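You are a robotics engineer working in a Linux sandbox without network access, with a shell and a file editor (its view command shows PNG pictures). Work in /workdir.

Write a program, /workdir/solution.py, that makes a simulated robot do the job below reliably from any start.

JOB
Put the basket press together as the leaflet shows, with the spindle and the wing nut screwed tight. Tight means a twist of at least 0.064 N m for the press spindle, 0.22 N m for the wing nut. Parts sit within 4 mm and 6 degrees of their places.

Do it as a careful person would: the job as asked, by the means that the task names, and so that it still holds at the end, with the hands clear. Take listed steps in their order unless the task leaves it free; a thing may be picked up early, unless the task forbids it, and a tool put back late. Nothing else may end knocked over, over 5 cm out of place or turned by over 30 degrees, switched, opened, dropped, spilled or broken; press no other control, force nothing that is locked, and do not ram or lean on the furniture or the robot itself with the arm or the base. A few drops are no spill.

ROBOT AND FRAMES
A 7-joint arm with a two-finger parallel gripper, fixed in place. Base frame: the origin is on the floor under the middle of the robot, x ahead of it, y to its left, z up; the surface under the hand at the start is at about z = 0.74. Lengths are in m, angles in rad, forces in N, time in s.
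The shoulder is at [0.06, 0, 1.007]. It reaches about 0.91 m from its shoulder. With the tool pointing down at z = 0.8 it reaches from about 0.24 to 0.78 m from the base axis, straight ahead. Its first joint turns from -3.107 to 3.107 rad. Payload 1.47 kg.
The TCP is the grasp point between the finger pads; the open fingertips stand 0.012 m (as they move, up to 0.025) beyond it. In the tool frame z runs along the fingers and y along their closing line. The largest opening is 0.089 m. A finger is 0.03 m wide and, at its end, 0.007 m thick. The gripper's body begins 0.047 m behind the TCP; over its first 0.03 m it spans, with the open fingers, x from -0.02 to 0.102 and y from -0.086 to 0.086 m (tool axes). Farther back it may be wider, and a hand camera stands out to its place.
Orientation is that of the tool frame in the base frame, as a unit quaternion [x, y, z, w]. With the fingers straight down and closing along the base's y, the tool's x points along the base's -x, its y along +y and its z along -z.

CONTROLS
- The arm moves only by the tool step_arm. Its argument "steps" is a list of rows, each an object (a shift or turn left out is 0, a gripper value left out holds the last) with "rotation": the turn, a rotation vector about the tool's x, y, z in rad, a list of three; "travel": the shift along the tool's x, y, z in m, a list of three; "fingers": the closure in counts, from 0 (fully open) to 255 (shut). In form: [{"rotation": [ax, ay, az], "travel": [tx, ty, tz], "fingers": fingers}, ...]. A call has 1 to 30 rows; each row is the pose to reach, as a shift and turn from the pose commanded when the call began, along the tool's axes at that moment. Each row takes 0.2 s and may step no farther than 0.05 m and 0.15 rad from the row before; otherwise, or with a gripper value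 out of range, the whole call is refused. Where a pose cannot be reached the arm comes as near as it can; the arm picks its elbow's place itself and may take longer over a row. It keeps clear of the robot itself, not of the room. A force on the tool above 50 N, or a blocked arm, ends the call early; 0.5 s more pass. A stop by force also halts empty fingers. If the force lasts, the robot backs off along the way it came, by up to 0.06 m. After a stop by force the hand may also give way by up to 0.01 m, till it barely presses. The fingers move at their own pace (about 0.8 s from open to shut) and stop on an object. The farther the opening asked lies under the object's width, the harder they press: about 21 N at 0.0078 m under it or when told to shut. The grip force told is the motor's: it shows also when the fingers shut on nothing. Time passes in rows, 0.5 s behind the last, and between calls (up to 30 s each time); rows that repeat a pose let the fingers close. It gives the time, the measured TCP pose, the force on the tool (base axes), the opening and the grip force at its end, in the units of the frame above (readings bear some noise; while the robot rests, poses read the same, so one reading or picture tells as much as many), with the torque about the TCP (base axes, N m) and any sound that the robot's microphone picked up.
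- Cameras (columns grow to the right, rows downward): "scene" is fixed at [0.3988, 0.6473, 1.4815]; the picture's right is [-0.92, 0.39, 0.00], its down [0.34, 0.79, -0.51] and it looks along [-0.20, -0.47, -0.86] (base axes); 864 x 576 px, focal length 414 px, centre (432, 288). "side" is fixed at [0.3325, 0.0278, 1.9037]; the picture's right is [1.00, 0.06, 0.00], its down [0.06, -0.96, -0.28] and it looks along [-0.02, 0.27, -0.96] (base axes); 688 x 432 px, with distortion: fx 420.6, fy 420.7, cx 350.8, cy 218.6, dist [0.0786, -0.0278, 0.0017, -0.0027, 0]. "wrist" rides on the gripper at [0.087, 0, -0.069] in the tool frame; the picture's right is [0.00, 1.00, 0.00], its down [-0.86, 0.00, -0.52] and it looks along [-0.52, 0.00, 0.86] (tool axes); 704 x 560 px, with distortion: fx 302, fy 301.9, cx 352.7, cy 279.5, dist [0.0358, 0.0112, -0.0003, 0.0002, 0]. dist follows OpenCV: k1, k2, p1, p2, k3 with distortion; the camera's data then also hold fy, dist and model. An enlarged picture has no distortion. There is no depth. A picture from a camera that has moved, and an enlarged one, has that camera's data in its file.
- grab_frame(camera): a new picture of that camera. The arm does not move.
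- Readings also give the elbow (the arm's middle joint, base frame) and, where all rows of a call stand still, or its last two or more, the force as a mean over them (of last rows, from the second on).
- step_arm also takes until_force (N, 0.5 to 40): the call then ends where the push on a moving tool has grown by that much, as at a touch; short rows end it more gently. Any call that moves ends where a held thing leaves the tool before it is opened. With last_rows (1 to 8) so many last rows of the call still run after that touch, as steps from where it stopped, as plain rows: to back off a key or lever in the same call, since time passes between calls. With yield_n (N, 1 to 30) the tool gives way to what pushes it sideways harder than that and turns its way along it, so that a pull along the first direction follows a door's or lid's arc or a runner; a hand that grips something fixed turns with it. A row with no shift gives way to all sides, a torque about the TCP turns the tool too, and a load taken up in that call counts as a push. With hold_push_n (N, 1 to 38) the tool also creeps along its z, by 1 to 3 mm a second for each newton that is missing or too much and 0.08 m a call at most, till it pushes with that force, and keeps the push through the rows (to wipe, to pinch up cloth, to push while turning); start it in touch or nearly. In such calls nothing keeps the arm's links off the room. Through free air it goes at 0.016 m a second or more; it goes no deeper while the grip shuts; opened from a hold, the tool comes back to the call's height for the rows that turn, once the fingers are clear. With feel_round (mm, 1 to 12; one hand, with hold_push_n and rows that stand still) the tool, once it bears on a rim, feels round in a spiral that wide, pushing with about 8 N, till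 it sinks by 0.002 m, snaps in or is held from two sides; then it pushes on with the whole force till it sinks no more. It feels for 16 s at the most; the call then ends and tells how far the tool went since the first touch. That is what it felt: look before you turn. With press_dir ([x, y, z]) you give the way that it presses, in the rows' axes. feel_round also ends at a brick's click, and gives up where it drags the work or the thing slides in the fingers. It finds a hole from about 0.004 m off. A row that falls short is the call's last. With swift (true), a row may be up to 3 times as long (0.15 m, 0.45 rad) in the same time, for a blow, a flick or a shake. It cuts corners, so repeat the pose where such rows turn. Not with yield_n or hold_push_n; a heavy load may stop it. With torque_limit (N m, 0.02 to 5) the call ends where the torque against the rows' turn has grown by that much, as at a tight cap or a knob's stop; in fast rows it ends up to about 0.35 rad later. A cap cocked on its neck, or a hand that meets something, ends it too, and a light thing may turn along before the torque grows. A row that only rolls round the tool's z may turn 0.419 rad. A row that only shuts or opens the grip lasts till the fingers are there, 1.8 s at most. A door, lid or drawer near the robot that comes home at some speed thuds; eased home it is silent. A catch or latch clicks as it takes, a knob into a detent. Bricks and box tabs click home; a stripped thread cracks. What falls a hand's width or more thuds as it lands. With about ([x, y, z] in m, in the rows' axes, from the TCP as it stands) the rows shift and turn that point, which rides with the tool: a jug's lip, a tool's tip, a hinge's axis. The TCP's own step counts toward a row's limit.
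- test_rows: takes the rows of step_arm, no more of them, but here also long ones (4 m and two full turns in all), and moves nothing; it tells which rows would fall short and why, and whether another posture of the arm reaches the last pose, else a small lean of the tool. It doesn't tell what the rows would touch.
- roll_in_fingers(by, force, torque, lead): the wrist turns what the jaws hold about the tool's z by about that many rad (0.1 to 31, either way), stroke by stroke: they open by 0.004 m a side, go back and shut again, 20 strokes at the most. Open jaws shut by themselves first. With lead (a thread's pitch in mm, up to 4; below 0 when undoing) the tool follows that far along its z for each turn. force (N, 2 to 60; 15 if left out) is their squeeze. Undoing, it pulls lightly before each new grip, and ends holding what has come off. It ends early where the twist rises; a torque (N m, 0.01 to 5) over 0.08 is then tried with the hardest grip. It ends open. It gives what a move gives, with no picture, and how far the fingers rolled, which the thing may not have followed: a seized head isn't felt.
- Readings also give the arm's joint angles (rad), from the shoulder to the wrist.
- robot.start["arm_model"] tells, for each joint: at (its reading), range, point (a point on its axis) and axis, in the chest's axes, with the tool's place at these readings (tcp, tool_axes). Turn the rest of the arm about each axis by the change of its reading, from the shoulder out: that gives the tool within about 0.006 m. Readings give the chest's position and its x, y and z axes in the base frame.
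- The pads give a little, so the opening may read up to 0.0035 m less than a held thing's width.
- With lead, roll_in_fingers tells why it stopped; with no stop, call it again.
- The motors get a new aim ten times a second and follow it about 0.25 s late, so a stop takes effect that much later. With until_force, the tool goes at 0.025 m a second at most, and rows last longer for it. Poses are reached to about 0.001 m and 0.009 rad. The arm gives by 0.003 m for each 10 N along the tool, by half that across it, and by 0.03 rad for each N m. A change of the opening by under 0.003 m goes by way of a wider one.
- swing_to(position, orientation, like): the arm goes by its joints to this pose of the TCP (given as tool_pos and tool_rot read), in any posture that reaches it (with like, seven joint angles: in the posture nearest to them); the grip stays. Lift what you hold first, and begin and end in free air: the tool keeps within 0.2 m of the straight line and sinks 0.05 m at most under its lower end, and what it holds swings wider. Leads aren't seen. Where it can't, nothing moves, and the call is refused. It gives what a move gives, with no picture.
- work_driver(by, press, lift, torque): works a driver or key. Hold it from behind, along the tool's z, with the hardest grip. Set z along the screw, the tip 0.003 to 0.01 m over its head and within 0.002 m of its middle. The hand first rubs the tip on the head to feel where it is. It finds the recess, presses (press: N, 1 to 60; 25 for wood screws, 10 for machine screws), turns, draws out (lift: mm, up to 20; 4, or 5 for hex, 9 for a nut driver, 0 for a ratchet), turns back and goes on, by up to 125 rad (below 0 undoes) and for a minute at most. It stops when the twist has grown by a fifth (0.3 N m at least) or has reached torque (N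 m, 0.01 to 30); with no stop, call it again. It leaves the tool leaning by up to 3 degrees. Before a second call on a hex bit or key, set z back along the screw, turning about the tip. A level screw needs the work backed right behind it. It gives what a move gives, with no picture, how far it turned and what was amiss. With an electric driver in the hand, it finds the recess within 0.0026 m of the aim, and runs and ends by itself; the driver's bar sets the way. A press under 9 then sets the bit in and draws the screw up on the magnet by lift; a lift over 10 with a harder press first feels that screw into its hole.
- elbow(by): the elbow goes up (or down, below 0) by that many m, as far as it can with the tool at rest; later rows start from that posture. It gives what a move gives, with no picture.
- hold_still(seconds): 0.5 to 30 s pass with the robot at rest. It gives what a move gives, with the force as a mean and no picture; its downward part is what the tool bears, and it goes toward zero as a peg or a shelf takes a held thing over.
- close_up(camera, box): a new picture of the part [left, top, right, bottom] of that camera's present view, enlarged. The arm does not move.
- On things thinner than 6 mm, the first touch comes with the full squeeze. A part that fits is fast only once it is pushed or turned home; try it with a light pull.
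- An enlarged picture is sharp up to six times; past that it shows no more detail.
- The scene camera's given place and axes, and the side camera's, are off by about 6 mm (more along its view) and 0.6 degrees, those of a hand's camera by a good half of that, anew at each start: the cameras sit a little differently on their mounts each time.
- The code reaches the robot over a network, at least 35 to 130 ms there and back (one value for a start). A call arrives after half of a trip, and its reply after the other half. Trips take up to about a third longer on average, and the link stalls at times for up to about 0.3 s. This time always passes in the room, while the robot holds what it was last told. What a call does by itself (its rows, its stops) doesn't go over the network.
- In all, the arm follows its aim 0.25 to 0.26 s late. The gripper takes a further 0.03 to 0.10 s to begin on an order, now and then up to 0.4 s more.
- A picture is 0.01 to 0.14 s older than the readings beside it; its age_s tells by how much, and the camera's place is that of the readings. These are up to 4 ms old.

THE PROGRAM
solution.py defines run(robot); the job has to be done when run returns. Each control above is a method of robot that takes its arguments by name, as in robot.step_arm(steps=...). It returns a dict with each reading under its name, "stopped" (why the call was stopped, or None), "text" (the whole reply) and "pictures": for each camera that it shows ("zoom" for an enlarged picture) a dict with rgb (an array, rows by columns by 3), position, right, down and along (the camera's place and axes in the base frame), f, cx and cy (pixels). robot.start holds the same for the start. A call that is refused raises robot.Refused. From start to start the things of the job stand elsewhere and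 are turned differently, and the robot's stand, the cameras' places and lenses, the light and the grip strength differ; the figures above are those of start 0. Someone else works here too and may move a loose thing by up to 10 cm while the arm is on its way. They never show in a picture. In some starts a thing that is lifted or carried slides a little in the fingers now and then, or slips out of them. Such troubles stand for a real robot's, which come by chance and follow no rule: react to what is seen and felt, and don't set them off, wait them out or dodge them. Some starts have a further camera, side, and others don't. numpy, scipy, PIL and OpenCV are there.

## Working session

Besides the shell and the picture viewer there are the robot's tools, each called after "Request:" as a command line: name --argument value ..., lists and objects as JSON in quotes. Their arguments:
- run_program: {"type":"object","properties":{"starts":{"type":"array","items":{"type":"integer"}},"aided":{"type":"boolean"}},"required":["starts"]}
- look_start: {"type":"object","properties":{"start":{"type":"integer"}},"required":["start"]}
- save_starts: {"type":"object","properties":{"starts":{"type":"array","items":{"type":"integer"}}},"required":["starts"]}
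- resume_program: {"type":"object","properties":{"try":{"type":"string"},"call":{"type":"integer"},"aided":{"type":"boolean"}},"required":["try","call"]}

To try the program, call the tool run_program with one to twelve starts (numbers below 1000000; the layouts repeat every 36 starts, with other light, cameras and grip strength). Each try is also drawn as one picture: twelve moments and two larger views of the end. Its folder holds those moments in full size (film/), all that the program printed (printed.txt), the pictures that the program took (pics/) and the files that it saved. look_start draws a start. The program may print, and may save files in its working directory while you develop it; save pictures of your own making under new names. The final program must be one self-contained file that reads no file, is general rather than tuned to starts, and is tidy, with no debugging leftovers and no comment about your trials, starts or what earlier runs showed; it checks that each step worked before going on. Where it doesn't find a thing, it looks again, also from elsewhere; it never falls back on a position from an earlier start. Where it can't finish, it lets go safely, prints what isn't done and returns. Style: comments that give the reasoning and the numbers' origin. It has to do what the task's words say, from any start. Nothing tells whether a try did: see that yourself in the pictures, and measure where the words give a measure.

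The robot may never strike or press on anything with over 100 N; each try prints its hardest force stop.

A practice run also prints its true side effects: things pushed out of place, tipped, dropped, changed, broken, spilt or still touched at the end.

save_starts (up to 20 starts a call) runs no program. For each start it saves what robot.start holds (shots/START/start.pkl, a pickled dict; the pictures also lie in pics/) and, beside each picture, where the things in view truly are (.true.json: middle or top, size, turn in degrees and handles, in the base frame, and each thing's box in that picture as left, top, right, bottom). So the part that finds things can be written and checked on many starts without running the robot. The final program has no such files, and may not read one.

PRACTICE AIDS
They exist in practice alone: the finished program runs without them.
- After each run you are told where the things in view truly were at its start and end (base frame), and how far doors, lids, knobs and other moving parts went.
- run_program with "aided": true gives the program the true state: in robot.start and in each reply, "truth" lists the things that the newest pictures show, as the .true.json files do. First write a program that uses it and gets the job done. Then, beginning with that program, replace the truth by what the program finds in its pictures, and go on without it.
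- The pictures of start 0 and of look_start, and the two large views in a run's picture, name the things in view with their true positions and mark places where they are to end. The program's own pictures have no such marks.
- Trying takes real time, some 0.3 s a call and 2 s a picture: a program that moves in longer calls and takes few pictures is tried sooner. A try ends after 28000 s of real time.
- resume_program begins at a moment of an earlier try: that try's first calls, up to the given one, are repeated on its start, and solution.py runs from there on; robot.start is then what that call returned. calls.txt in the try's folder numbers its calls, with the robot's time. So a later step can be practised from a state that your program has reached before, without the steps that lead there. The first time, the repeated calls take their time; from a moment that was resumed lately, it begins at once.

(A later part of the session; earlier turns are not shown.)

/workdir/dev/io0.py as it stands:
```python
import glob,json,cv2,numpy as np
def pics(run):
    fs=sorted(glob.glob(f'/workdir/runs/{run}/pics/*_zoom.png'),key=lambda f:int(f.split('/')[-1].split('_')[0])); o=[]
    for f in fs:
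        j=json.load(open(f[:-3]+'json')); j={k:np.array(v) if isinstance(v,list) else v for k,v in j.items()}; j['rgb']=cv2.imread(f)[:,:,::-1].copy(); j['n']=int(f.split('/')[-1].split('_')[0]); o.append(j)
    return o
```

```bash
cd /workdir; cat dev/src/30_vision.py dev/src/40_bench.py
```

```text
# ---------------------------------------------------------------------------
# Seeing: colours say roughly where a part is, its edges say exactly
# ---------------------------------------------------------------------------

FAINT = 0.012      # the weakest edge that counts, in log brightness a pixel: some three times the grain


class View:
    """A picture of the wrist camera. error (shift, turn) is how the camera really sits on its mount."""

    def __init__(self, picture, width, error):
        axes = np.array([picture['right'], picture['down'], picture['along']]).T
        self.told = pose(picture['position'], Rotation.from_matrix(axes).as_matrix())
        self.tool = self.told @ inverse(MOUNT)
        self.f = picture['f']
        self.centre = np.array([picture['cx'], picture['cy']]) - 0.5
        self.size = np.array(picture['rgb'].shape[1::-1])
        self.hand = (finger_solids(round(width, 3)) + PALM).at(self.tool)
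        # Logarithms make the light's strength and cast mere offsets; the 10 calms the grain in dark places.
        self.rgb = cv2.GaussianBlur(picture['rgb'].astype('f4'), (0, 0), 0.8) + 10
        red, green, blue = np.log(self.rgb).transpose(2, 0, 1)
        self.image = np.dstack([(red + green + blue) / 3, red - green, green - blue])
        self.slopes, self.colours = {}, None
        self.correct(error)

    def correct(self, error):
        self.camera = self.told @ pose(error[:3], Rotation.from_rotvec(error[3:]).as_matrix())
        self.eye = self.camera[:3, 3]

    def pixels(self, points):
        local = (points - self.eye) @ self.camera[:3, :3]
        return local[..., :2] / np.maximum(local[..., 2:], 1e-3) * self.f + self.centre

    def shows(self, pixels):
        return ((pixels > 3) & (pixels < self.size - 4)).all(-1)

    def scale(self, point):
        """Pixels to the metre at this point."""
        return self.f / max(0.03, (point - self.eye) @ self.camera[:3, 2])

    def normals(self, edges):
        along = self.pixels(edges[..., :3] + 1e-4 * edges[..., 3:6]) - self.pixels(edges[..., :3])
        return along[..., ::-1] * [-1, 1] / (length(along)[..., None] + 1e-12)

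    def slope(self, octave):
        """The structure tensor (xx, xy, yy) of the picture, blurred by 2 ** octave pixels."""
        if octave not in self.slopes:
            image = cv2.GaussianBlur(self.image, (0, 0), 2.0 ** octave)
            down, right = np.gradient(image * 2.0 ** octave, axis=(0, 1))
            tensor = np.dstack([(right * right).sum(2), (right * down).sum(2), (down * down).sum(2)])
            self.slopes[octave] = cv2.GaussianBlur(tensor, (0, 0), 0.7 * 2.0 ** octave)
        return self.slopes[octave]

    def mask(self, solids, grown):
        """The pixels that these solids cover, and so many more all round."""
        mask = np.zeros(self.size[::-1], 'u1')
        for corners in solids.corners():
            if ((corners - self.eye) @ self.camera[:3, 2]).min() > 0:
                cv2.fillConvexPoly(mask, cv2.convexHull(np.clip(self.pixels(corners), -1e4, 1e4).astype('i4')), 1)
        return cv2.dilate(mask, np.ones((2 * grown + 1,) * 2)) > 0


def sample(image, pixels):
    """The image at these pixels (an array with one or two leading axes), 0 outside."""
    grid = np.atleast_3d(pixels.astype('f4').T).T if pixels.ndim < 3 else pixels.astype('f4')
    values = cv2.remap(image, np.ascontiguousarray(grid), None, cv2.INTER_LINEAR)
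    return values.reshape(pixels.shape[:-1] + image.shape[2:])


def seen_edges(shape, T, view, others):
    """The part's edges (in its own frame) that the view shows when it stands at T."""
    edges = shape.edges_from(apply(inverse(T), view.eye))
    edges = edges[view.shows(view.pixels(apply(T, edges[:, :3])))]
    if not len(edges):
        return edges
    return edges[~(shape.solids.at(T) + others + view.hand).hide(apply(T, edges[:, :3]), view.eye)]


def edges_in(views, shape, T, others):
    """Pairs of a view and the edges that it shows, for the views that show any."""
    seen = [(view, seen_edges(shape, T, view, others)) for view in views]
    return [(view, edges) for view, edges in seen if len(edges)]


def find_edges(view, edges, within):
    """For each edge sample, the offset (pixels, along its normal) and strength of the picture's edge there."""
    pixels, normals = view.pixels(edges[:, :3]), view.normals(edges)
    steps = np.arange(-within - 3, within + 3.01, 0.5)
    across = pixels[:, None] + steps[:, None] * normals[:, None]
    along = normals[:, None, ::-1] * [-1, 1]
    # Plain values here: on logarithms a blurred edge would seem shifted to its dark side.
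    profile = sum(sample(view.rgb, across + k * along) for k in (-1.5, 0, 1.5))
    profile /= profile.mean(1, keepdims=True) + 1e-6
    light = profile.mean(2)
    strength = length(np.gradient(np.dstack([light, 1.5 * np.diff(profile)]), 0.5, axis=1))
    ridge = gaussian_filter1d(light, 1.5, axis=1) - gaussian_filter1d(light, 4, axis=1)
    strength = np.where(edges[:, 6:] > 0, np.maximum(ridge, 0), strength)
    left, middle, right = strength[:, :-2], strength[:, 1:-1], strength[:, 2:]
    steps = steps[1:-1]
    peaks = (middle >= left) & (middle >= right) & (abs(steps) <= within)
    best = (np.sqrt(middle) * peaks * np.exp(-0.5 * (steps / within) ** 2)).argmax(1)[:, None]
    a, b, c, peak = (np.take_along_axis(x, best, 1)[:, 0] for x in (left, middle, right, peaks))
    offset = steps[best[:, 0]] + 0.5 * np.clip(0.5 * (a - c) / (a - 2 * b + c - 1e-9), -1, 1)
    return pixels + offset[:, None] * normals, normals, b * peak * view.shows(pixels)


def nudged(T, step, frame):
    """T shifted and turned by step: six numbers, along and about the axes of frame."""
    return frame @ pose(step[:3], Rotation.from_rotvec(step[3:6]).as_matrix()) @ inverse(frame) @ T


def agreement(view, edges, shifts, octave):
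    """For each shift and edge sample, how well the picture has an edge of that direction there (-1 to 1).

    It saturates, so a faint edge counts nearly as a strong one, and grain or clutter gives 0 on average.
    """
    xx, xy, yy = sample(view.slope(octave), view.pixels(edges[None, :, :3] + shifts[:, None])).transpose(2, 0, 1)
    x, y = view.normals(edges).T
    return (2 * (x * x * xx + 2 * x * y * xy + y * y * yy) - xx - yy) / (xx + yy + (2 * FAINT) ** 2)


def search(shape, T, views, others, ranges, frame=None, step=0.002):
    """Try all poses on a grid within ranges (six numbers) of T; the one whose edges lie best on the pictures'."""
    frame = pose(T[:3, 3]) if frame is None else frame
    extent = apply(inverse(frame) @ T, shape.edges[:, :3])
    levers = [1, 1, 1] + [length(np.cross(axis, extent)).max() for axis in np.eye(3)]
    grids = [np.linspace(-r, r, 2 * int(np.ceil(r * lever / step)) + 1) for r, lever in zip(ranges, levers)]
    shifts = np.array(list(itertools.product(*grids[:3]))) @ frame[:3, :3].T
    seen = [(view, edges[::1 + len(edges) // 400]) for view, edges in edges_in(views, shape, T, others)]
    best, best_score = T, 0
    for turns in itertools.product(*grids[3:]):
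        turned, score = nudged(T, np.r_[0, 0, 0, turns], frame), np.zeros(len(shifts))
        for view, edges in seen:
            octave = int(np.clip(np.round(np.log2(0.6 * step * view.scale(T[:3, 3]))), 0, 3))
            score += agreement(view, moved(edges, turned), shifts, octave).sum(1)
        if score.max() > best_score:
            best, best_score = shifted(turned, shifts[score.argmax()]), score.max()
    return best


def support_of(seen, T):
    """How well the pictures bear out the edges seen of a part at T: 0 for none, 1 for all of them."""
    scores = [agreement(view, moved(edges, T), np.zeros((1, 3)), int(view.scale(T[:3, 3]) > 2500))[0]
              for view, edges in seen]
    return sum(score.sum() for score in scores) / max(25, sum(map(len, scores)))


def refine(shape, T, views, others, free, frame=None, within=0.003, error=None):
    """Fit the part's edges to the pictures. free says how far each of the pose's six numbers may well be off.

    Returns the pose and its support. With error
    (changed in place), the camera's seat on its mount is fitted too.
    """
    frame = pose(T[:3, 3]) if frame is None else frame
    spreads = np.r_[free, [0.005] * 3 + [0.01] * 3] if error is not None else np.array(free, float)
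    used = np.flatnonzero(spreads)
    total = np.zeros(len(spreads))

    def misses(step, found):
        if error is not None:
            for view in views:
                view.correct(error + step[6:])
        moved_to = nudged(T, step, frame)
        return np.concatenate([((view.pixels(apply(moved_to, edges[:, :3])) - pixels) * normals).sum(1)
                               for (view, edges), (pixels, normals, _) in zip(seen, found)])

    for share in (1, 0.7, 0.5, 0.35, 0.25, 0.2, 0.2):
        if share in (1, 0.5):
            seen = edges_in(views, shape, T, others)
        if not seen:
            return T, 0.0
        widths = [max(1.5, share * within * view.scale(T[:3, 3])) for view, _ in seen]
        found = [find_edges(view, moved(edges, T), width) for (view, edges), width in zip(seen, widths)]
        strong = np.concatenate([strength > FAINT for _, _, strength in found])
        width = np.concatenate([np.full(len(edges), w) for (_, edges), w in zip(seen, widths)])
        miss = misses(0 * total, found)
        slopes = np.array([(misses(1e-6 * np.eye(len(total))[i], found) - miss) / 1e-6 for i in used]).T
        prior = np.diag(4 / spreads[used] ** 2)      # neighbouring samples err alike, so each counts for less
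        step = np.zeros(len(total))
        for _ in range(5):
            weights = strong / (1 + ((miss + slopes @ step[used]) / (0.35 * width)) ** 2)
            step[used] = -np.linalg.solve(slopes.T @ (slopes * weights[:, None]) + prior,
                                          slopes.T @ (weights * miss) + prior @ total[used])
        T, total = nudged(T, step, frame), total + step
        if error is not None:
            error += step[6:]
    return T, support_of(seen, T)


def colours_of(view, table):
    """How much each pixel looks like each of the kit's colours, from its tint against the table's.

    In log(R/G), log(G/B) from the table's: red paint (0.5 and up, 0.1), brass (0.2, 0.5 and up), oak
    (0.35, 0.4), pale wood (0.19, 0.2), floor and leaflet (0.12, 0.12 at most), steel (0, 0).
    """
    if view.colours is None:
        light, a, b = (view.image - np.r_[0, table].astype('f4')).transpose(2, 0, 1)
        hand = view.mask(view.hand, 4)
        tint = np.maximum(abs(a), abs(b))
        grey = ((tint < 0.04) & ~hand).astype('f4')
        grey *= abs(light - np.median(light[grey > 0] if grey.any() else light)) < 0.3
        span = (view.size // 8 | 1).tolist()
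        lighter = light - cv2.blur(light * grey, span) / (cv2.blur(grey, span) + 1e-6)
        red, yellow = ramp(a - b, 0.18, 0.3), ramp(b - a, 0.14, 0.26)
        warm = np.minimum(a, b) * (1 - red) * (1 - yellow)
        view.colours = dict(
            seen=~hand, red=red, yellow=yellow, wood=ramp(warm, 0.115, 0.15), brown=ramp(warm, 0.21, 0.27),
            bright=ramp(lighter, 0.06, 0.16) * ramp(-tint, -0.13, -0.09),
            dark=ramp(-lighter, 0.1, 0.4) * ramp(-tint, -0.13, -0.09),
            bare=ramp(-tint, -0.06, -0.04) * (abs(lighter) < 0.25))
        view.colours = {name: (values * ~hand).astype('f4') for name, values in view.colours.items()}
    return view.colours


CELL = 0.003       # of the maps of the table
MAP_X, MAP_Y = np.arange(-0.3, 1.15, CELL), np.arange(-1.0, 1.1, CELL)     # all that the arm could reach in front


def map_of(views, table, colour, z, hiding):
    """The mean of a colour over the views, on the level plane at z, where the hiding solids don't cover it."""
    points = np.dstack(np.meshgrid(MAP_X, MAP_Y, [z], indexing='ij')).reshape(len(MAP_X), len(MAP_Y), 3)
    total, count = 0, 0
    for view in views:
        colours = colours_of(view, table)
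        seen = colours['seen'] * ~view.mask(hiding, 3)
        values = sample(np.dstack([colours[colour] * seen, seen]), view.pixels(points))
        total, count = total + values[..., 0], count + values[..., 1]
    return total / np.maximum(count, 0.5)


def candidates(shape, views, table, hiding, count=4):
    """Poses at which the part's colour fills its outline and stops there: (score, pose), the best first."""
    colour = map_of(views, table, shape.colour, TABLE + shape.face, hiding)
    steps = np.arange(-int(shape.radius / CELL) - 8, int(shape.radius / CELL) + 9) * CELL
    cells = np.array(list(itertools.product(steps, steps, [0])))
    flat = Solids(shape.solids.poses, shape.solids.halves + UP, shape.solids.radii)
    yaws = np.arange(0, shape.period, max(0.1, 0.008 / shape.radius)) if 0 < shape.period <= PI else [0.0]
    scores = []
    for yaw in yaws:
        gap = flat.at(spin(yaw)).distance(cells).reshape(len(steps), -1)
        inside, around = gap < 0.001, (gap > 0.007) & (gap < 0.02)
        scores.append(cv2.filter2D(colour, -1, inside / inside.sum() - around / around.sum()))
    score, turned = np.max(scores, 0), np.argmax(scores, 0)
    found = []
    while len(found) < count and score.max() > 0.2:
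        i, j = np.unravel_index(score.argmax(), score.shape)
        found.append((score[i, j], upright((MAP_X[i], MAP_Y[j], TABLE), yaws[turned[i, j]])))
        score[np.hypot(MAP_X[:, None] - MAP_X[i], MAP_Y - MAP_Y[j]) < min(shape.radius + 0.01, 0.07)] = 0
    return found


# ---------------------------------------------------------------------------
# What stands where
# ---------------------------------------------------------------------------

class Thing:
    """A part, the rack or the stand. seat is its pose in its base (a thing, the arm, or None for the table)."""

    def __init__(self, name, shape):
        self.name, self.shape = name, shape
        self.base = self.seat = None

    @property
    def known(self):
        return self.seat is not None and (not isinstance(self.base, Thing) or self.base.known)

    @property
    def pose(self):
        return self.seat if self.base is None else self.base.pose @ self.seat

    def put(self, seat, base=None):
        self.seat, self.base = seat, base


SURE = 0.5         # support above which a part is there: parts give 0.6 to 0.9, clutter up to about 0.45
VOXEL = 5 * CELL


class Bench:
    """All that is known of the table: the kit, and the room that other things take up."""

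    def __init__(self):
        self.pan, self.rack, self.stand = Thing('pan', PAN), Thing('rack', RACK), Thing('stand', STAND)
        self.disc, self.hoop = Thing('drain disc', DISC), Thing('hoop', HOOP)
        self.follower, self.spindle = Thing('follower', FOLLOWER), Thing('spindle', SPINDLE)
        self.washer, self.nut = Thing('washer', WASHER), Thing('wing nut', NUT)
        self.blocks = [Thing('block', BLOCK) for _ in range(2)]
        self.staves = [Thing('stave', STAVE) for _ in RACK_HOLES]
        for stave, hole in zip(self.staves, RACK_HOLES):
            stave.put(pose((*hole, RACK_FLOOR)), self.rack)
        self.spindle.put(pose(STAND_FLOOR * UP), self.stand)
        # Large things first: once they are found, their colour can't be taken for a smaller one's.
        self.things = [self.pan, self.rack, self.follower, self.stand, self.hoop, self.disc, self.nut, self.washer,
                       *self.blocks, self.spindle, *self.staves]
        self.tint = self.table = self.room = None

    def within(self, thing):
        return [other for other in self.things if other.base is thing]

    def solids(self, *but):
        return joined(thing.shape.solids.at(thing.pose) for thing in self.things
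                      if thing.known and thing not in but and thing.base not in but)

    def whole(self, thing):
        """The shape of a thing with all that it holds."""
        shape = copy.copy(thing.shape)
        for part in self.within(thing):
            shape.solids = shape.solids + part.shape.solids.at(part.seat)
            shape.edges = np.vstack([shape.edges, moved(part.shape.edges, part.seat)])
            shape.flanks = [*shape.flanks, *[(radius, bottom + part.seat[2, 3], top + part.seat[2, 3])
                                             for radius, bottom, top in part.shape.flanks]]
        return shape

    def fit(self, thing, T, views, within, rise=0.0):
        """The best pose near T of a thing that stands on the table, and its support."""
        shape, others = self.whole(thing), self.solids(thing)
        seen = edges_in(views, shape, T, others)
        views = [view for view, _ in sorted(seen, key=lambda pair: -len(pair[1]) * pair[0].scale(T[:3, 3]))[:3]]
        turns = min(within / shape.radius, shape.period / 2)
        T = search(shape, T, views, others, [within, within, 0, 0, 0, turns])
        if rise:
            T = search(shape, T, views, others, [0.006, 0.006, rise, 0, 0, 0])
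        return refine(shape, T, views, others, [0.004, 0.004, rise, 0, 0, turns])

    def fit_held(self, thing, view):
        """The pose of a held part, and its support. Between the pads it can only slide and turn."""
        T, shape, others = view.tool @ thing.seat, thing.shape, self.solids(thing)
        jaws = upright(view.tool[:3, 3], np.arctan2(view.tool[1, 1], view.tool[0, 1]) - PI / 2)
        # It slides downward. A slide toward the camera would hardly show, so none is looked for.
        slid = search(shape, T, [view], others, [0, 0, 0.024, 0, 0.3, 0], jaws, 0.002)
        slid = search(shape, slid, [view], others, [0, 0, 0.004, 0, 0.04, 0], jaws, 0.001)
        fits = [refine(shape, start, [view], others, [0.001, 0.001, 0.003, 0.01, 0.05, 0.01], jaws, 0.002)
                for start in (T, slid)]
        return fits[int(fits[1][1] > fits[0][1] + 0.03)]

    def by_spout(self, T, views):
        """The pan looks the same every 30 degrees but for its spout: turn T to where that shows red."""
        spout = list(itertools.product((0.112, 0.118), (-0.008, 0, 0.008), [0.052]))
        return max((T @ spin(k * PI / 6) for k in range(12)), key=lambda T: sum(
            sample(colours_of(view, self.tint)['red'], view.pixels(apply(T, spout))).sum() for view in views))

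    def spot(self, thing, views):
        """Look for a thing all over these views. Sets its pose and tells whether it was found."""
        others, best = self.solids(thing), 0
        for score, T in candidates(thing.shape, views, self.tint, others):
            T, support = self.fit(thing, T, views, 0.01)
            if thing is self.pan:
                T = search(PAN, T, views, others, [0.002, 0.002, 0, 0, 0, PI / 12])
                T, support = self.fit(thing, self.by_spout(T, views), views, 0.004)
            if support > SURE and support + score > best and others.gap(thing.shape.solids.at(T)) > -0.004:
                best = support + score
                thing.put(T)
        return best > 0

    def calibrate(self, views):
        """How the camera sits on its mount: so that views from all sides agree on the pan."""
        first, marks = self.pan.pose, PAN.edges[::12, :3]
        fits = [(view, *self.fit(self.pan, first, [view], 0.02, rise=0.016)) for view in views]
        fits = [(view, view.pixels(apply(T, marks))) for view, T, support in fits if support > SURE]
        if len(fits) < 4:
            return None

        def placed(x):
            return first @ upright((x[6], x[7], 0), x[8])

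        def misses(x):
            for view in views:
                view.correct(x[:6])
            return np.concatenate([view.pixels(apply(placed(x), marks)) - pixels for view, pixels in fits]).ravel()

        x = least_squares(misses, np.zeros(9), x_scale=0.01, loss='soft_l1').x
        error = x[:6].copy()
        T, support = refine(PAN, placed(x), [view for view, _ in fits], Solids(), [0.003, 0.003, 0, 0, 0, 0.03],
                            error=error)
        for view in views:
            view.correct(error)
        self.pan.put(self.by_spout(T, views))
        return error if support > SURE else None

    def take_tint(self, views):
        """The table's tint, from all round the pan."""
        around = apply(self.pan.pose, np.vstack([circle(radius, 0)[:, :3] for radius in (0.14, 0.16, 0.18)]))
        pixels = [(view, view.pixels(around)) for view in views]
        self.tint = np.median(np.vstack([sample(view.image, u)[view.shows(u), 1:] for view, u in pixels]), 0)
        for view in views:
            view.colours = None

    def map_room(self, views):
        """Whatever stands on the table and is no part of the kit: the room through which no view sees either."""
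        kit = self.solids()
        heights = TABLE + np.arange(0.005, 0.45, VOXEL)
        voxels = np.stack(np.meshgrid(MAP_X[::5], MAP_Y[::5], heights, indexing='ij'), -1)
        free, seen = False, False
        for view in views:
            colours = colours_of(view, self.tint)
            table = cv2.medianBlur((colours['bare'] > 0.5).astype('u1'), 9)      # drops seams and grain
            clear = np.maximum(table, view.mask(kit, int(0.012 * view.scale(self.pan.pose[:3, 3]))) * colours['seen'])
            pixels = view.pixels(voxels.reshape(len(voxels), -1, 3))
            free = free | (sample(clear.astype('f4'), pixels) > 0.5).reshape(voxels.shape[:3])
            seen = seen | (sample(colours['seen'], view.pixels(voxels[:, :, 0])) > 0.5)
        bare = map_of(views, self.tint, 'bare', TABLE, kit)[::5, ::5] > 0.5
        _, labels = cv2.connectedComponents(cv2.morphologyEx(bare.astype('u1'), cv2.MORPH_OPEN, np.ones((3, 3))))
        cells = np.argwhere(labels == np.bincount(labels[labels > 0]).argmax())
        top = np.zeros(bare.shape, 'u1')
        cv2.fillConvexPoly(top, cv2.boxPoints(cv2.minAreaRect(cells[:, ::-1].astype('f4'))).round().astype('i4'), 1)
        # The outermost 4 cm are left out, lest the floor beyond the edge be taken for a thing on the table.
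        taken = np.logical_and.accumulate(~free, 2) & (seen & (distance_transform_edt(top) * VOXEL > 0.04))[..., None]
        self.room = (distance_transform_edt(~taken) - 0.5) * VOXEL
        self.table = distance_transform_edt(top * free[..., 0]) * VOXEL

    def room_at(self, points):
        """How far these points are from things that are no part of the kit."""
        return map_coordinates(self.room, ((points - [MAP_X[0], MAP_Y[0], TABLE + 0.005]) / VOXEL).T,
                               order=1, mode='nearest')
```

```bash
cd /workdir; cat dev/src/50_arm.py dev/src/60_plan.py
```

```text
# ---------------------------------------------------------------------------
# Moving
# ---------------------------------------------------------------------------

LEAST_SLACK = 0.008     # a fully stretched arm is clumsy
MOST_ROLL = 2.3         # of the hand against the arm: the last joint's 3.1 rad, less what the elbow's swing takes
MOST_LEAN = 1.1


class Mishap(Exception):
    """A step went wrong; it may be tried again."""


def eased(T, pivot):
    """T, or if the arm can't reach that, T leaning outward about pivot (tool frame) till it can."""
    frame = upright(apply(T, pivot), polar(T[:3, 3])[1])
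    for _ in range(100):
        if slack(T) >= LEAST_SLACK:
            break
        T = nudged(T, np.r_[0, 0, 0, 0, -0.008, 0], frame)
    return T


def straight(A, B):
    """Poses close together on the straight way from A to B."""
    step = np.r_[(inverse(A) @ B)[:3, 3], rotvec(inverse(A) @ B)]
    count = int(max(length(step[:3]) / 0.001, length(step[3:]) / 0.01)) + 1
    return [nudged(A, step * k / count, A) for k in range(1, count + 1)]


def swung(A, B, pitch):
    """Poses about pitch apart on the way from A to B that the arm's joints like best."""
    a, b = to_joint_like(A), to_joint_like(B)
    count = int(max(length((b - a)[:3] * [1, max(a[0], b[0]), 1]), 0.25 * length((b - a)[3:])) / pitch) + 1
    return [from_joint_like(c) for c in np.linspace(a, b, count + 1)[1:]]


class Arm:
    def __init__(self, robot):
        self.robot = robot
        self.error = np.zeros(6)       # how the camera sits on its mount
        self.bias = np.zeros(3)        # of the pose readings against the camera's place, by which all is measured
        self.pivot = np.zeros(3)       # the foot of what is held, in the tool frame
        self.read(robot.start)

    def read(self, reply):
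        self.reply, self.width = reply, reply['gripper_width']
        self.told = pose(reply['tool_pos'], Rotation.from_quat(reply['tool_rot']).as_matrix())
        return reply.get('stopped')

    @property
    def pose(self):
        return shifted(self.told, self.bias)

    def step(self, rows, **how):
        """Rows as poses in the tool frame. Tells why the call was stopped, if it was."""
        steps = [dict(travel=row[:3, 3].tolist(), rotation=rotvec(row).tolist()) for row in rows]
        return self.read(self.robot.step_arm(steps=steps, **how))

    def follow(self, path, pace=0.045, **how):
        """Go along a path of close poses, in rows as long as pace and the robot allow."""
        rows = [self.pose]
        for T, after in zip(path, path[1:]):
            way = inverse(rows[-1]) @ after
            if length(way[:3, 3]) > pace or length(rotvec(way)) > 0.135:
                rows.append(T)
        rows = rows[1:] + path[-1:]
        for first in range(0, len(rows), 30):
            if self.step([inverse(self.pose) @ T for T in rows[first:first + 30]], **how):
                return self.reply['stopped']
        return None

    def line(self, T, pace=0.02, **how):
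        return self.follow([eased(one, self.pivot) for one in straight(self.pose, T)], pace, **how)

    def lift(self, by, **how):
        return self.line(shifted(self.pose, by * UP), **how)

    def settle(self, T):
        """A move ends 1 to 3 mm off; go after what is left."""
        for _ in range(3):
            left = inverse(self.pose) @ eased(T, self.pivot)
            if length(apply(left, self.pivot) - self.pivot) < 0.0005 and length(rotvec(left)) < 0.006:
                break
            self.line(T)

    def roll(self, angle, sink=0.0, **how):
        """Turn about the tool's own z, which may go 0.419 rad a row; 0.14 where the twist is watched."""
        count = int(abs(angle) / (0.14 if how else 0.41)) + 1
        return self.step([upright(sink * k / count * UP, angle * k / count) for k in range(1, count + 1)], **how)

    def fingers(self, width):
        counts = int(round(255 * (1 - np.clip(width / OPEN, 0, 1))))
        self.read(self.robot.step_arm(steps=[dict(fingers=counts)]))

    def raise_elbow(self):
        """The arm lets its elbow drift aside, which uses up the wrist's roll and brings the forearm low."""
        if forearm_line(self.pose)[-1, 2] - self.reply['elbow'][2] > 0.025:
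            self.read(self.robot.elbow(by=0.3))

    def look(self, points=None):
        """A picture of the wrist camera, enlarged round these points, or whole."""
        low, high = np.zeros(2), np.array(PICTURE, float)
        if points is not None:
            local = apply(inverse(self.pose @ MOUNT), points)
            pixels = np.clip(local[:, :2] / np.maximum(local[:, 2:], 0.02) * FOCUS + high / 2, low, high)
            size = high * np.clip(((np.ptp(pixels, axis=0) + 60) / high).max(), 0.4, 1)
            low = np.clip((pixels.min(0) + pixels.max(0) - size) / 2, 0, high - size)
            high = low + size
        reply = self.robot.close_up(camera='wrist', box=[int(edge) for edge in (*low, *high)])
        view = View(reply['pictures']['zoom'], self.width, self.error)
        self.bias = view.tool[:3, 3] - self.told[:3, 3]
        return view


# ---------------------------------------------------------------------------
# Choosing grips and ways
# ---------------------------------------------------------------------------

# seat: the tool in the part's frame; width: of the part there; opening: of the jaws beforehand;
# skew: by so much the part will turn as the jaws close.
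Grip = collections.namedtuple('Grip', 'seat width opening skew')
# seat: the part in the frame of base (None: the table); entry: from so far above its seat something guides it;
# short: it may be let go so far above its seat, and slides down the rest.
Goal = collections.namedtuple('Goal', 'base seat entry short', defaults=[0.0])

ALL_ROUND = np.arange(24) * PI / 12
TILTS = np.radians([0, 4, 8, 14, 20, 28, 36, 44, 52, 60])


def grips_at(xy, yaws, width, floor, tilts=(*TILTS, *-TILTS[1:6]), play=0.009):
    """Grips with the pads on the part at xy, and the fingers' lowest corner at floor above its underside.

    The pads are set by a point 11 mm behind the fingertips, so that a leaning hand too has the part
    well within them. play is the room on each side before they close.
    """
    grips = []
    for yaw, tilt in itertools.product(yaws, tilts):
        T = hand_pose((*xy, floor + 0.011 * np.cos(tilt) + 0.015 * abs(np.sin(tilt))), yaw, tilt)
        grips.append(Grip(T @ pose((0.011 - fingertip(width)) * UP), width, width + 2 * play, 0.0))
    return grips


def wall_grips(radius, width, floor):
    """Grips across a round wall; its curve adds to the width that flat pads meet."""
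    return [grip for angle in ALL_ROUND for grip in grips_at(
        radius * level(angle)[:2], [angle - PI / 2, angle + PI / 2], width + 0.015 ** 2 / (2 * radius), floor)]


# Each part is taken as low as the fingers may go, both where it stands and where it belongs.
GRIPS = {
    DISC: grips_at((0, 0), ALL_ROUND, 0.028, 0.006),
    STAVE: grips_at((0, 0), [0, PI], 0.012, 0.069),
    HOOP: [grip for ear in (-1, 1) for grip in grips_at((ear * 0.0865, 0), [0, PI], 0.014, 0.002)],
    FOLLOWER: grips_at((0, 0), ALL_ROUND, 0.042, 0.054),
    SPINDLE: grips_at((0, 0), ALL_ROUND, 0.016, 0.162),
    BLOCK: grips_at((0, 0), ALL_ROUND, 0.052, 0.003),
    WASHER: grips_at((0, 0), ALL_ROUND, 0.038, 0.002),
    NUT: grips_at((0, 0), [0, PI], 0.030, 0.005),
    PAN: wall_grips(0.0979, 0.0042, FLOOR + 0.002),
}
# Good enough to bring a far part nearer, though not to fit it.
FETCHING = {
    HOOP: wall_grips(0.0667, 0.003, 0.002),
    NUT: [grip._replace(opening=OPEN, skew=skew) for grip in GRIPS[NUT] for skew in (-0.9, -0.6, -0.3, 0.3, 0.6, 0.9)],
}


def pose_of(goal):
    return goal.seat if goal.base is None else goal.base.pose @ goal.seat


def strain(T, rise):
    """How ill it suits the arm to work at T and up to rise above it; infinite if it can't."""
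    lean, roll = np.arccos(min(1, -T[2, 2])), abs(wrap(yaw_of(T[:3, :3] @ FLIP) - polar(T[:3, 3])[1]))
    spare = min(slack(T), slack(shifted(T, rise * UP)))
    if spare < LEAST_SLACK or roll > MOST_ROLL or lean > MOST_LEAN or polar(wrist_of(T))[0] < 0.12:
        return np.inf
    return lean + 0.03 * roll ** 2 + 0.1 * ramp(-spare, -0.025, -LEAST_SLACK)


def clearances(bench, kit, hand, T):
    """How far the hand at T and the forearm keep from the kit, and from other things."""
    hand, forearm = hand.at(T), forearm_line(T)
    return (min(kit.gap(hand), kit.distance(forearm).min() - 0.06, forearm[:, 2].min() - TABLE - 0.055),
            min(bench.room_at(hand.skin).min(), bench.room_at(forearm).min() - 0.06))


def crowding(bench, kit, T, width):
    """How tight it is for the hand to come down to T; infinite if it would touch the kit or the table.

    Other things are known only roughly, so they make a pose dear but never rule it out.
    """
    if HAND.at(T).skin[:, 2].min() < TABLE + 0.008:
        return np.inf
    hand = HAND + finger_solids(round(width, 3))
    gap, room = np.min([clearances(bench, kit, hand, shifted(T, rise * UP)) for rise in (0, 0.015, 0.04, 0.08)], 0)
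    return np.inf if gap < 0.001 else 0.6 * ramp(-gap, -0.012, 0) + 3 * ramp(-room, -0.03, 0.03) ** 2


def choose(bench, thing, grips, goals, held=False):
    """The grip and the goal that suit the arm best, or None if none will do."""
    kit = bench.solids(thing)
    depth = {bench.rack: RACK_TOP - RACK_FLOOR, bench.stand: STAND_TOP - STAND_FLOOR}.get(thing.base, 0)
    known = {}

    def once(function, T, *more):
        key = (function, np.round(T, 4).tobytes(), *more)
        if key not in known:
            known[key] = function(T, *more)
        return known[key]

    def tight(T, width):
        return crowding(bench, kit, T, width)

    options, places = [], [shifted(pose_of(goal), goal.short * UP) for goal in goals]
    for grip in grips:
        take = thing.pose @ spin(grip.skew) @ grip.seat
        first = 0 if held else strain(take, depth) + 0.1 * abs(grip.skew)
        if first < np.inf:
            options += [(first + once(strain, place @ grip.seat, goal.entry - goal.short), grip, take, goal, place)
                        for goal, place in zip(goals, places)]
    best, least = None, np.inf
    for cost, grip, take, goal, place in sorted(options, key=lambda option: option[0]):
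        if cost >= least:
            break
        cost += 0 if held else once(tight, take, grip.opening)
        if cost < least:
            cost += once(tight, place @ grip.seat, grip.width + LET_GO)
        if cost < least:
            best, least = (grip, goal), cost
    return best


LET_GO = 0.007      # by so much the jaws open to let go: more than the pads' give, less than the staves' spacing


def way_to(bench, kit, hand, pivot, start, end):
    """Corners of a way up, across and down: the lowest on which all keeps well clear."""
    best, most = None, -np.inf
    lowest = max(start[2, 3], end[2, 3])
    # No way can keep farther from other things than its ends do.
    allowed = np.array([0, max(0, 0.035 - min(clearances(bench, kit, hand, T)[1] for T in (start, end)))])
    for top in lowest + np.arange(0, max(0.01, 1.2 - lowest), 0.025):
        above = [shifted(T, (top - T[2, 3]) * UP) for T in (start, end)]
        across = [eased(T, pivot) for T in [above[0], *swung(*above, 0.025)]]
        clear = np.min([allowed + clearances(bench, kit, hand, T) for T in across])
        if clear > most + 0.003:
            best, most = above, clear
        if clear > 0.018:
            break
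    return [start, *best, end]


def free_spots(bench, thing):
    """Goals on bare table in easy reach, as far from all else as may be."""
    cells = np.stack(np.meshgrid(MAP_X[::5], MAP_Y[::5], [TABLE], indexing='ij'), -1)[:, :, 0]
    reach = length(cells[..., :2] - SHOULDER[:2])
    usable = (reach > 0.36) & (reach < 0.62) & (bench.table > thing.shape.radius + 0.025)
    cells = cells[usable]
    room = np.minimum(bench.solids(thing).distance(cells + 0.01 * UP), bench.room_at(cells)) - thing.shape.radius
    score = np.minimum(room, 0.12) - 0.05 * length(cells - thing.pose[:3, 3])
    spots = []
    while len(spots) < 4 and (room > 0.015).any():
        spots.append(cells[np.where(room > 0.015, score, -np.inf).argmax()])
        room[length(cells - spots[-1]) < 0.06] = 0
    return [Goal(None, upright(spot, yaw), 0.0) for spot in spots for yaw in ALL_ROUND[::2]]
```

```bash
cd /workdir; cat dev/src/70_job.py; cat dev/devtail.py 2>/dev/null || cat dev/src/devtail.py; cat dev/build.py; cat dev/lib.py; cat dev/last.sh
```

```text
# ---------------------------------------------------------------------------
# The job
# ---------------------------------------------------------------------------

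class GiveUp(Exception):
    """The job can't be finished."""


class Job:
    def __init__(self, robot):
        self.arm, self.bench = Arm(robot), Bench()
        self.held = self.grip = None

    # ----- getting about -----

    def travel(self, T):
        """Through free air to T."""
        arm, hand = self.arm, HAND + finger_solids(round(self.arm.width, 3))
        if self.held:
            hand += self.held.shape.solids.at(self.held.seat)
        corners = [arm.pose, T]
        if self.bench.room is not None:
            corners = way_to(self.bench, self.bench.solids(self.held), hand, arm.pivot, arm.pose, T)
        path = [eased(one, arm.pivot) for A, B in zip(corners, corners[1:]) for one in swung(A, B, 0.004)]
        self.expect(arm.follow(path))

    def expect(self, stopped):
        if stopped:
            raise Mishap(stopped)

    def view_from(self, point, roll, tilt, distance):
        """A picture with this point in its middle."""
        T = hand_pose(point, polar(point)[1] + roll, tilt)
        T = shifted(T, point - apply(T @ MOUNT, distance * UP))
        self.travel(T)
        return self.arm.look(apply(pose(point), 0.1 * DRUM * [1.3, 1.3, 0.3]))

    def overview(self, distance, heading, z=1.24):
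        """A picture straight down from high above everything."""
        self.travel(hand_pose(cartesian(distance, heading, z - 0.1), heading, 0.52))
        return self.arm.look()

    # ----- finding things -----

    def survey(self):
        arm, bench = self.arm, self.bench
        # The wrist may begin turned far round: unwind it high above the table.
        self.expect(arm.lift(max(0.01, 1.15 - arm.pose[2, 3])))
        self.expect(arm.roll(-arm.reply['joint angles'][6]))
        arm.raise_elbow()

        views, first = [], polar(arm.pose[:3, 3])[1]
        for heading in (first, 0.4, -0.4, 1.2, -1.2):
            views.append(self.overview(0.42, heading, 1.27))
            bench.tint = np.median(views[-1].image[:300, :, 1:], (0, 1))
            if bench.spot(bench.pan, views[-1:]):
                break
        else:
            raise GiveUp('the pan is nowhere to be seen')
        centre, heading = bench.pan.pose[:3, 3] + FLOOR * UP, polar(bench.pan.pose[:3, 3])[1]
        views += [self.overview(0.5, heading + 0.7), self.overview(0.56, heading), self.overview(0.58, heading - 0.55)]
        views += [self.view_from(centre, roll, 0.0, 0.46) for roll in (-1.6, 1.6)]
        self.calibrate(views)

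        for distance, aside in [(0.4, -0.9), (0.4, 1.0), (0.68, 0.45), (0.68, -0.35), (0.3, 0.0), (None, None)]:
            missing = [thing for thing in bench.things if thing.base is None and not thing.known
                       and not bench.spot(thing, views)]
            if not missing:
                break
            if distance is None:
                raise GiveUp('not found: ' + ', '.join(thing.name for thing in missing))
            views.append(self.overview(distance, heading + aside))
        bench.map_room(views)
        # Now that it is known where the hand may go, views from as near as the work will be.
        self.calibrate(views + [self.view_from(centre, roll, 0.3, 0.31) for roll in (2.2, 0.0)])

    def calibrate(self, views):
        self.bench.take_tint(views)
        error = self.bench.calibrate(views)
        if error is None:
            raise GiveUp("the pictures of the pan don't agree")
        self.arm.error = error

    def track(self, thing, view):
        """Bring the pose of a thing on the table up to date. Tells whether the view shows it."""
        T, support = self.bench.fit(thing, thing.pose, [view], 0.005)
        log('track', thing.name, support, 1000 * (T - thing.pose)[:2, 3], wrap(yaw_of(T) - yaw_of(thing.pose)))  #dev
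        if support > SURE:
            thing.put(T)
        return support > SURE

    def find(self, thing):
        """Look for a thing that isn't where it was: from above that place, then from farther round."""
        distance, heading = polar(thing.pose[:3, 3])
        views = []
        for nearer, aside in [(0, 0), (0.1, 0.3), (0.1, -0.3), (0.25, 0.7), (0.25, -0.7)]:
            views.append(self.overview(np.clip(distance - nearer, 0.35, 0.66), heading + aside))
            if self.bench.spot(thing, views[-2:]):
                return
        raise GiveUp(f'the {thing.name} is nowhere to be seen')

    def in_hand(self, view):
        """Bring the seat of the held part up to date. Tells whether the view shows it."""
        thing = self.held
        T, support = self.bench.fit_held(thing, view)
        d = inverse(view.tool) @ T @ inverse(thing.seat)  #dev
        log('in hand', thing.name, support, 1000 * d[:3, 3], np.degrees(rotvec(d)))  #dev
        if support > SURE:
            thing.put(inverse(view.tool) @ T, self.arm)
            self.arm.pivot = thing.seat[:3, 3]
        return support > SURE

    # ----- taking and placing -----

    def plan(self, thing, goals):
        """A grip and one of these goals; or, where no grip serves both ends, a place on the way to change it."""
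        bench, grips = self.bench, GRIPS[thing.shape]
        choice = choose(bench, thing, grips, goals) or choose(
            bench, thing, grips + FETCHING.get(thing.shape, []), self.stopovers(thing))
        if not choice:
            raise GiveUp(f"the {thing.name} stands where the hand can't take it")
        return choice

    def stopovers(self, thing):
        bench = self.bench
        if thing.shape is SPINDLE:
            return [Goal(bench.stand, upright(STAND_FLOOR * UP, yaw), STAND_TOP - STAND_FLOOR) for yaw in ALL_ROUND]
        if thing.shape is not STAVE:
            return free_spots(bench, thing)
        holes = [upright((*hole, RACK_FLOOR), yaw) for hole in RACK_HOLES for yaw in (0, PI)]
        return [Goal(bench.rack, hole, RACK_TOP - RACK_FLOOR) for hole in holes
                if all(apart(hole, other.seat) > 0.01 for other in bench.within(bench.rack))
                and polar(apply(bench.rack.pose, hole[:3, 3]))[0] < 0.67]

    def take(self, thing, goals):
        """Grip a thing where it stands. Gives the goal that the grip was chosen for."""
        arm, whole = self.arm, thing.base or thing
        for _ in range(4):
            grip, goal = self.plan(thing, goals)
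            planned = thing.pose
            T = planned @ spin(grip.skew) @ grip.seat
            log('take', thing.name, planned[:3, 3], 'pick', to_joint_like(T), 'place', to_joint_like(pose_of(goal) @ grip.seat), goal.base and goal.base.name)  #dev
            # From here on down the fingers pass the part's top.
            passing = (planned[2, 3] + thing.shape.height + 0.004
                       - finger_solids(round(grip.opening, 3)).at(T).skin[:, 2].min())
            arm.fingers(grip.opening)
            self.travel(shifted(T, max(0.07, passing + 0.03) * UP))
            if not self.track(whole, arm.look()):
                self.find(whole)
            elif apart(planned, thing.pose) < 0.008:
                break
        else:
            raise Mishap(f"the {thing.name} isn't where it seemed")
        T = thing.pose @ spin(grip.skew) @ grip.seat
        self.expect(arm.line(shifted(T, passing * UP), until_force=8))
        arm.settle(shifted(T, passing * UP))
        self.expect(arm.line(T, until_force=6))
        arm.settle(T)
        arm.fingers(grip.width - 0.012)        # 8 mm under the width gives the full squeeze
        log('gripped', 1000 * arm.width, 1000 * (arm.pose - T)[:3, 3], arm.reply['wrist_force'])  #dev
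        if not -0.0035 < arm.width - grip.width < 0.002:
            arm.fingers(grip.opening)
            raise Mishap(f'the fingers missed the {thing.name}')
        self.grip = grip
        return goal

    def pick(self, thing, goals):
        goal = self.take(thing, goals)
        arm = self.arm
        depth = 0.012 + (0 if thing.base is None else thing.base.shape.height - thing.seat[2, 3])
        seat = inverse(arm.pose) @ thing.pose @ spin(self.grip.skew)
        seat[1, 3] = inverse(self.grip.seat)[1, 3]          # the jaws have centred it
        thing.put(seat, arm)
        self.held, arm.pivot = thing, seat[:3, 3]
        self.expect(arm.lift(depth, pace=0.008))
        return goal

    def hold_at(self, goal, rise):
        """The tool's pose that has the held part so far above its goal."""
        return shifted(pose_of(goal), rise * UP) @ inverse(self.held.seat)

    def aim(self, goal):
        """Bring the held part over its goal, and see both in one picture."""
        arm, base = self.arm, goal.base
        for _ in range(4):
            top = TABLE + 0.02 if base is None else self.bench.whole(base).solids.at(base.pose).skin[:, 2].max()
            self.travel(self.hold_at(goal, top + 0.02 - pose_of(goal)[2, 3]))
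            planned = pose_of(goal)
            points = [thing.shape.solids.at(thing.pose).skin for thing in (self.held, base) if thing]
            view = arm.look(np.vstack(points))
            if not self.in_hand(view):
                raise Mishap(f"the {self.held.name} doesn't sit in the fingers as it was taken")
            if base and not self.track(base, view):
                self.find(base)
            elif apart(planned, pose_of(goal)) < 0.008:
                return
        raise Mishap(f"the {base.name} isn't where it seemed")

    def above(self, goal):
        """How far the held part is above its seat."""
        return self.held.pose[2, 3] - pose_of(goal)[2, 3]

    def lower(self, goal):
        """Set the held part into its seat. Tells whether it got there."""
        arm = self.arm
        mouth = self.hold_at(goal, goal.entry + 0.004)
        self.expect(arm.line(mouth, until_force=6))
        arm.settle(mouth)
        mark('mouth', self, goal)  #dev
        end = goal.short or -0.002
        stopped = arm.line(self.hold_at(goal, end), pace=0.003, until_force=5)
        log('lowered', stopped, 1000 * self.above(goal), 1000 * (self.held.pose - pose_of(goal))[:2, 3], arm.reply['wrist_force'])  #dev
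        if self.above(goal) > goal.short + 0.002:
            arm.step([np.eye(4)] * 5, hold_push_n=8, yield_n=2, press_dir=(-arm.pose[2, :3]).tolist())
            log('pushed', arm.reply['stopped'], 1000 * self.above(goal), 1000 * (self.held.pose - pose_of(goal))[:2, 3], arm.reply['wrist_force'])  #dev
        return self.above(goal) < goal.short + 0.002

    def let_go(self, goal):
        arm, thing = self.arm, self.held
        arm.fingers(self.grip.width + LET_GO)
        thing.put(goal.seat, goal.base)
        self.held, arm.pivot = None, np.zeros(3)

    def withdraw(self, thing):
        tips = finger_solids(round(self.arm.width, 3)).at(self.arm.pose).skin[:, 2].min()
        self.expect(self.arm.lift(thing.pose[2, 3] + thing.shape.height + 0.03 - tips, pace=0.012))

    def seated(self, thing):
        """Whether a picture shows the part in its seat: within 3 mm and 4 degrees, less than the task allows."""
        base = thing.base
        view = self.arm.look(np.vstack([one.shape.solids.at(one.pose).skin for one in (thing, base) if one]))
        self.track(base or thing, view)
        others = self.bench.solids(thing)
        T = search(thing.shape, thing.pose, [view], others, [0, 0, 0.008, 0, 0, 0])
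        T, support = refine(thing.shape, T, [view], others, [0.001, 0.001, 0.003, 0.03, 0.03, 0.03])
        log('seated', thing.name, support, 1000 * (T - thing.pose)[:3, 3], np.degrees(rotvec(T @ inverse(thing.pose))))  #dev
        return support > 0.6 * SURE and length((T - thing.pose)[:3, 3]) < 0.003 and lean_of(T) < 0.07

    def fit(self, thing, goals):
        """Put a part in one of these goals."""
        for _ in range(3):
            mark('fit ' + thing.name, self)  #dev
            goal = self.pick(thing, goals)
            self.aim(goal)
            if not self.lower(goal):
                raise Mishap('stuck')
            self.let_go(goal)
            self.withdraw(thing)
            self.seated(thing)
            self.arm.raise_elbow()
            if goal.base is self.bench.pan:
                return

    def stack(self, thing, z, top, short=0.0):
        """Put a round part on the press's axis, with its underside at z; from top on down it is guided."""
        self.fit(thing, [Goal(self.bench.pan, upright(z * UP, yaw), top - z, short) for yaw in ALL_ROUND])

    def fit_staves(self):
        bench = self.bench
        while len(bench.within(bench.pan)) < 13:
            # From the far side round to the near one, so that only the last has to go in between two.
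            sockets = [socket_pose(k) for k in range(12)
                       if all(apart(socket_pose(k), stave.seat) > 0.01 for stave in bench.within(bench.pan))]
            socket = max(sockets, key=lambda seat: polar(apply(bench.pan.pose, seat[:3, 3]))[0])
            stave = min(bench.within(bench.rack), key=lambda stave: polar(stave.pose[:3, 3])[0])
            self.fit(stave, [Goal(bench.pan, socket @ spin(yaw), SOCKET_TOP - FLOOR) for yaw in (0, PI)])

    def work(self):
        bench = self.bench
        if bench.room is None:
            self.survey()
        if bench.disc.base is None:
            self.stack(bench.disc, FLOOR, SOCKET_TOP)
        self.fit_staves()
        if bench.hoop.base is None:
            self.fit(bench.hoop, [Goal(bench.pan, upright((FLOOR + STAVE_SHOULDER) * UP, yaw), STAVE_TOP - STAVE_SHOULDER)
                                  for yaw in (PI / 2, -PI / 2)])
        if bench.follower.base is None:
            self.stack(bench.follower, FLOOR + DISC.height, FLOOR + STAVE_TOP)
        mark('end', self)  #dev


def run(robot):
    robot = Counted(robot)  #dev
    job = Job(robot)
    if resumed(job): return  #dev
    job.work()


import pickle, base64, zlib, time
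np.set_printoptions(precision=3, suppress=True, linewidth=200)
CALLS = [RESUME_CALL]
class Counted:
    def __init__(s, robot): s._r = robot; s.start = robot.start; s.Refused = robot.Refused; Counted.last = robot.start
    def __getattr__(s, name):
        def call(**kw):
            r = getattr(s._r, name)(**kw); CALLS[0] += 1
            if 'tool_pos' in r: Counted.last = r
            if 'fell short' in r['text'] or 'falls short' in r['text'] or 'ound' in r['text'].split('\n')[-1] or (r.get('stopped') and not ('until_force' in kw or 'torque_limit' in kw)): log('!!', name, [l for l in r['text'].split('\n') if not l.startswith(('t:', 'tool_', 'wrist_f', 'moment', 'grip', 'joint', 'elbow', 'chest'))])
            return r
        return call
def log(*a):
    print(f'[{CALLS[0]} {Counted.last["t"]:.0f}]', *[f'{x:.2f}' if isinstance(x, (float, np.floating)) else np.round(x, 3 if np.abs(x).max() < 3.2 else 1) if isinstance(x, (np.ndarray,)) else x for x in a], flush=True)
def ref(job, t): return None if t is None else 'arm' if t is job.arm else job.bench.things.index(t)
def deref(job, i): return None if i is None else job.arm if i == 'arm' else job.bench.things[i]
def mark(name, job, goal=None):
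    b = job.bench
    st = dict(things=[(t.seat, ref(job, t.base)) for t in b.things], tint=b.tint, table=b.table.astype('f2'), room=np.minimum(b.room, .12).astype('f2'), error=job.arm.error, bias=job.arm.bias,
              pivot=job.arm.pivot, held=ref(job, job.held), grip=job.grip and tuple(job.grip), goal=goal and (ref(job, goal.base), *goal[1:]), extra={k: getattr(job, k) for k in EXTRA if hasattr(job, k)})
    open(f'state_{CALLS[0]}.z', 'wb').write(zlib.compress(pickle.dumps(st)))
    if name != 'mouth': log('==', name, 'q', np.array(Counted.last['joint angles']).round(1))
EXTRA = ['tight', 'done']
def load(job, blob):
    st = pickle.loads(zlib.decompress(blob)); b = job.bench
    for t, (seat, base) in zip(b.things, st['things']): t.put(seat, deref(job, base))
    b.tint, b.table, b.room = st['tint'], st['table'].astype(float), st['room'].astype(float)
    job.arm.error, job.arm.bias, job.arm.pivot = st['error'], st['bias'], st['pivot']
    job.held = deref(job, st['held']); job.grip = st['grip'] and Grip(*st['grip'])
    for k, v in st['extra'].items(): setattr(job, k, v)
    return st['goal'] and Goal(deref(job, st['goal'][0]), *st['goal'][1:])
def resumed(job):
    goal = load(job, base64.b64decode(RESUME)) if RESUME else None
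    if 'experiment' in globals():
        experiment(job, goal); return True
"""build.py final | dev [RUN CALL] [x=experiment.py]"""
import sys,glob,base64,re
src=''.join(open(f).read() for f in sorted(glob.glob('/workdir/dev/src/*.py')))
a=[x for x in sys.argv[1:] if not x.startswith('x=')]; xs=[x[2:] for x in sys.argv if x.startswith('x=')]
if a[0]=='final': src=''.join(l for l in src.splitlines(True) if not l.rstrip().endswith('#dev'))
else:
    blob=base64.b64encode(open(f'/workdir/runs/{a[1]}/state_{a[2]}.z','rb').read()).decode() if len(a)>1 else ''
    src+=f'\nRESUME={blob!r}\nRESUME_CALL={a[2] if len(a)>1 else 0}\n'+open('/workdir/dev/devtail.py').read()+''.join(open('/workdir/dev/'+x).read() for x in xs)
compile(src,'solution.py','exec'); open('/workdir/solution.py','w').write(src); print(len(src.splitlines()),'lines')
import glob
for _f in sorted(glob.glob('/workdir/dev/src/*.py')): exec(compile(open(_f).read(),_f,'exec'))
from io0 import pics
from truth import truth
from show import tile
import pickle,time
np.set_printoptions(precision=4,suppress=True,linewidth=200)
def overlay(pic,view,items,scale=1.5,others=None,hand=False):
    im=cv2.resize(pic['rgb'][:,:,::-1],None,fx=scale,fy=scale,interpolation=cv2.INTER_CUBIC)
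    if hand:
        c,_=cv2.findContours(cv2.resize(view.mask(view.hand,0).astype('u1'),im.shape[1::-1]),cv2.RETR_LIST,cv2.CHAIN_APPROX_NONE); cv2.drawContours(im,c,-1,(255,255,0),1)
    for sh,T in items:
        e=seen_edges(sh,T,view,Solids() if others is None else others)
        if len(e):
            for u in (view.pixels(apply(T,e[:,:3]))+.5)*scale-.5: cv2.circle(im,tuple((u*16).round().astype(int)),18,(0,255,0),-1,16,4)
    return im
def pk(d,n): return pickle.load(open(f'/workdir/runs/{d}/{n}.pkl','rb'))
RESUME='';RESUME_CALL=0
exec(open('/workdir/dev/devtail.py').read())
class Fake:
    def __init__(s,T=None):
        T=hand_pose((.4,0,1.15),0) if T is None else T
        s.start=dict(tool_pos=T[:3,3],tool_rot=Rotation.from_matrix(T[:3,:3]).as_quat(),gripper_width=.089,t=0)
Counted.last={'t':0}
def state(run,call):
    job=Job(Fake()); goal=load(job,open(f'/workdir/runs/{run}/state_{call}.z','rb').read()); return job,goal
d=$(ls -d /workdir/runs/* | tail -1); echo $d; cat $d/printed.txt | cut -c1-${1:-300}
```

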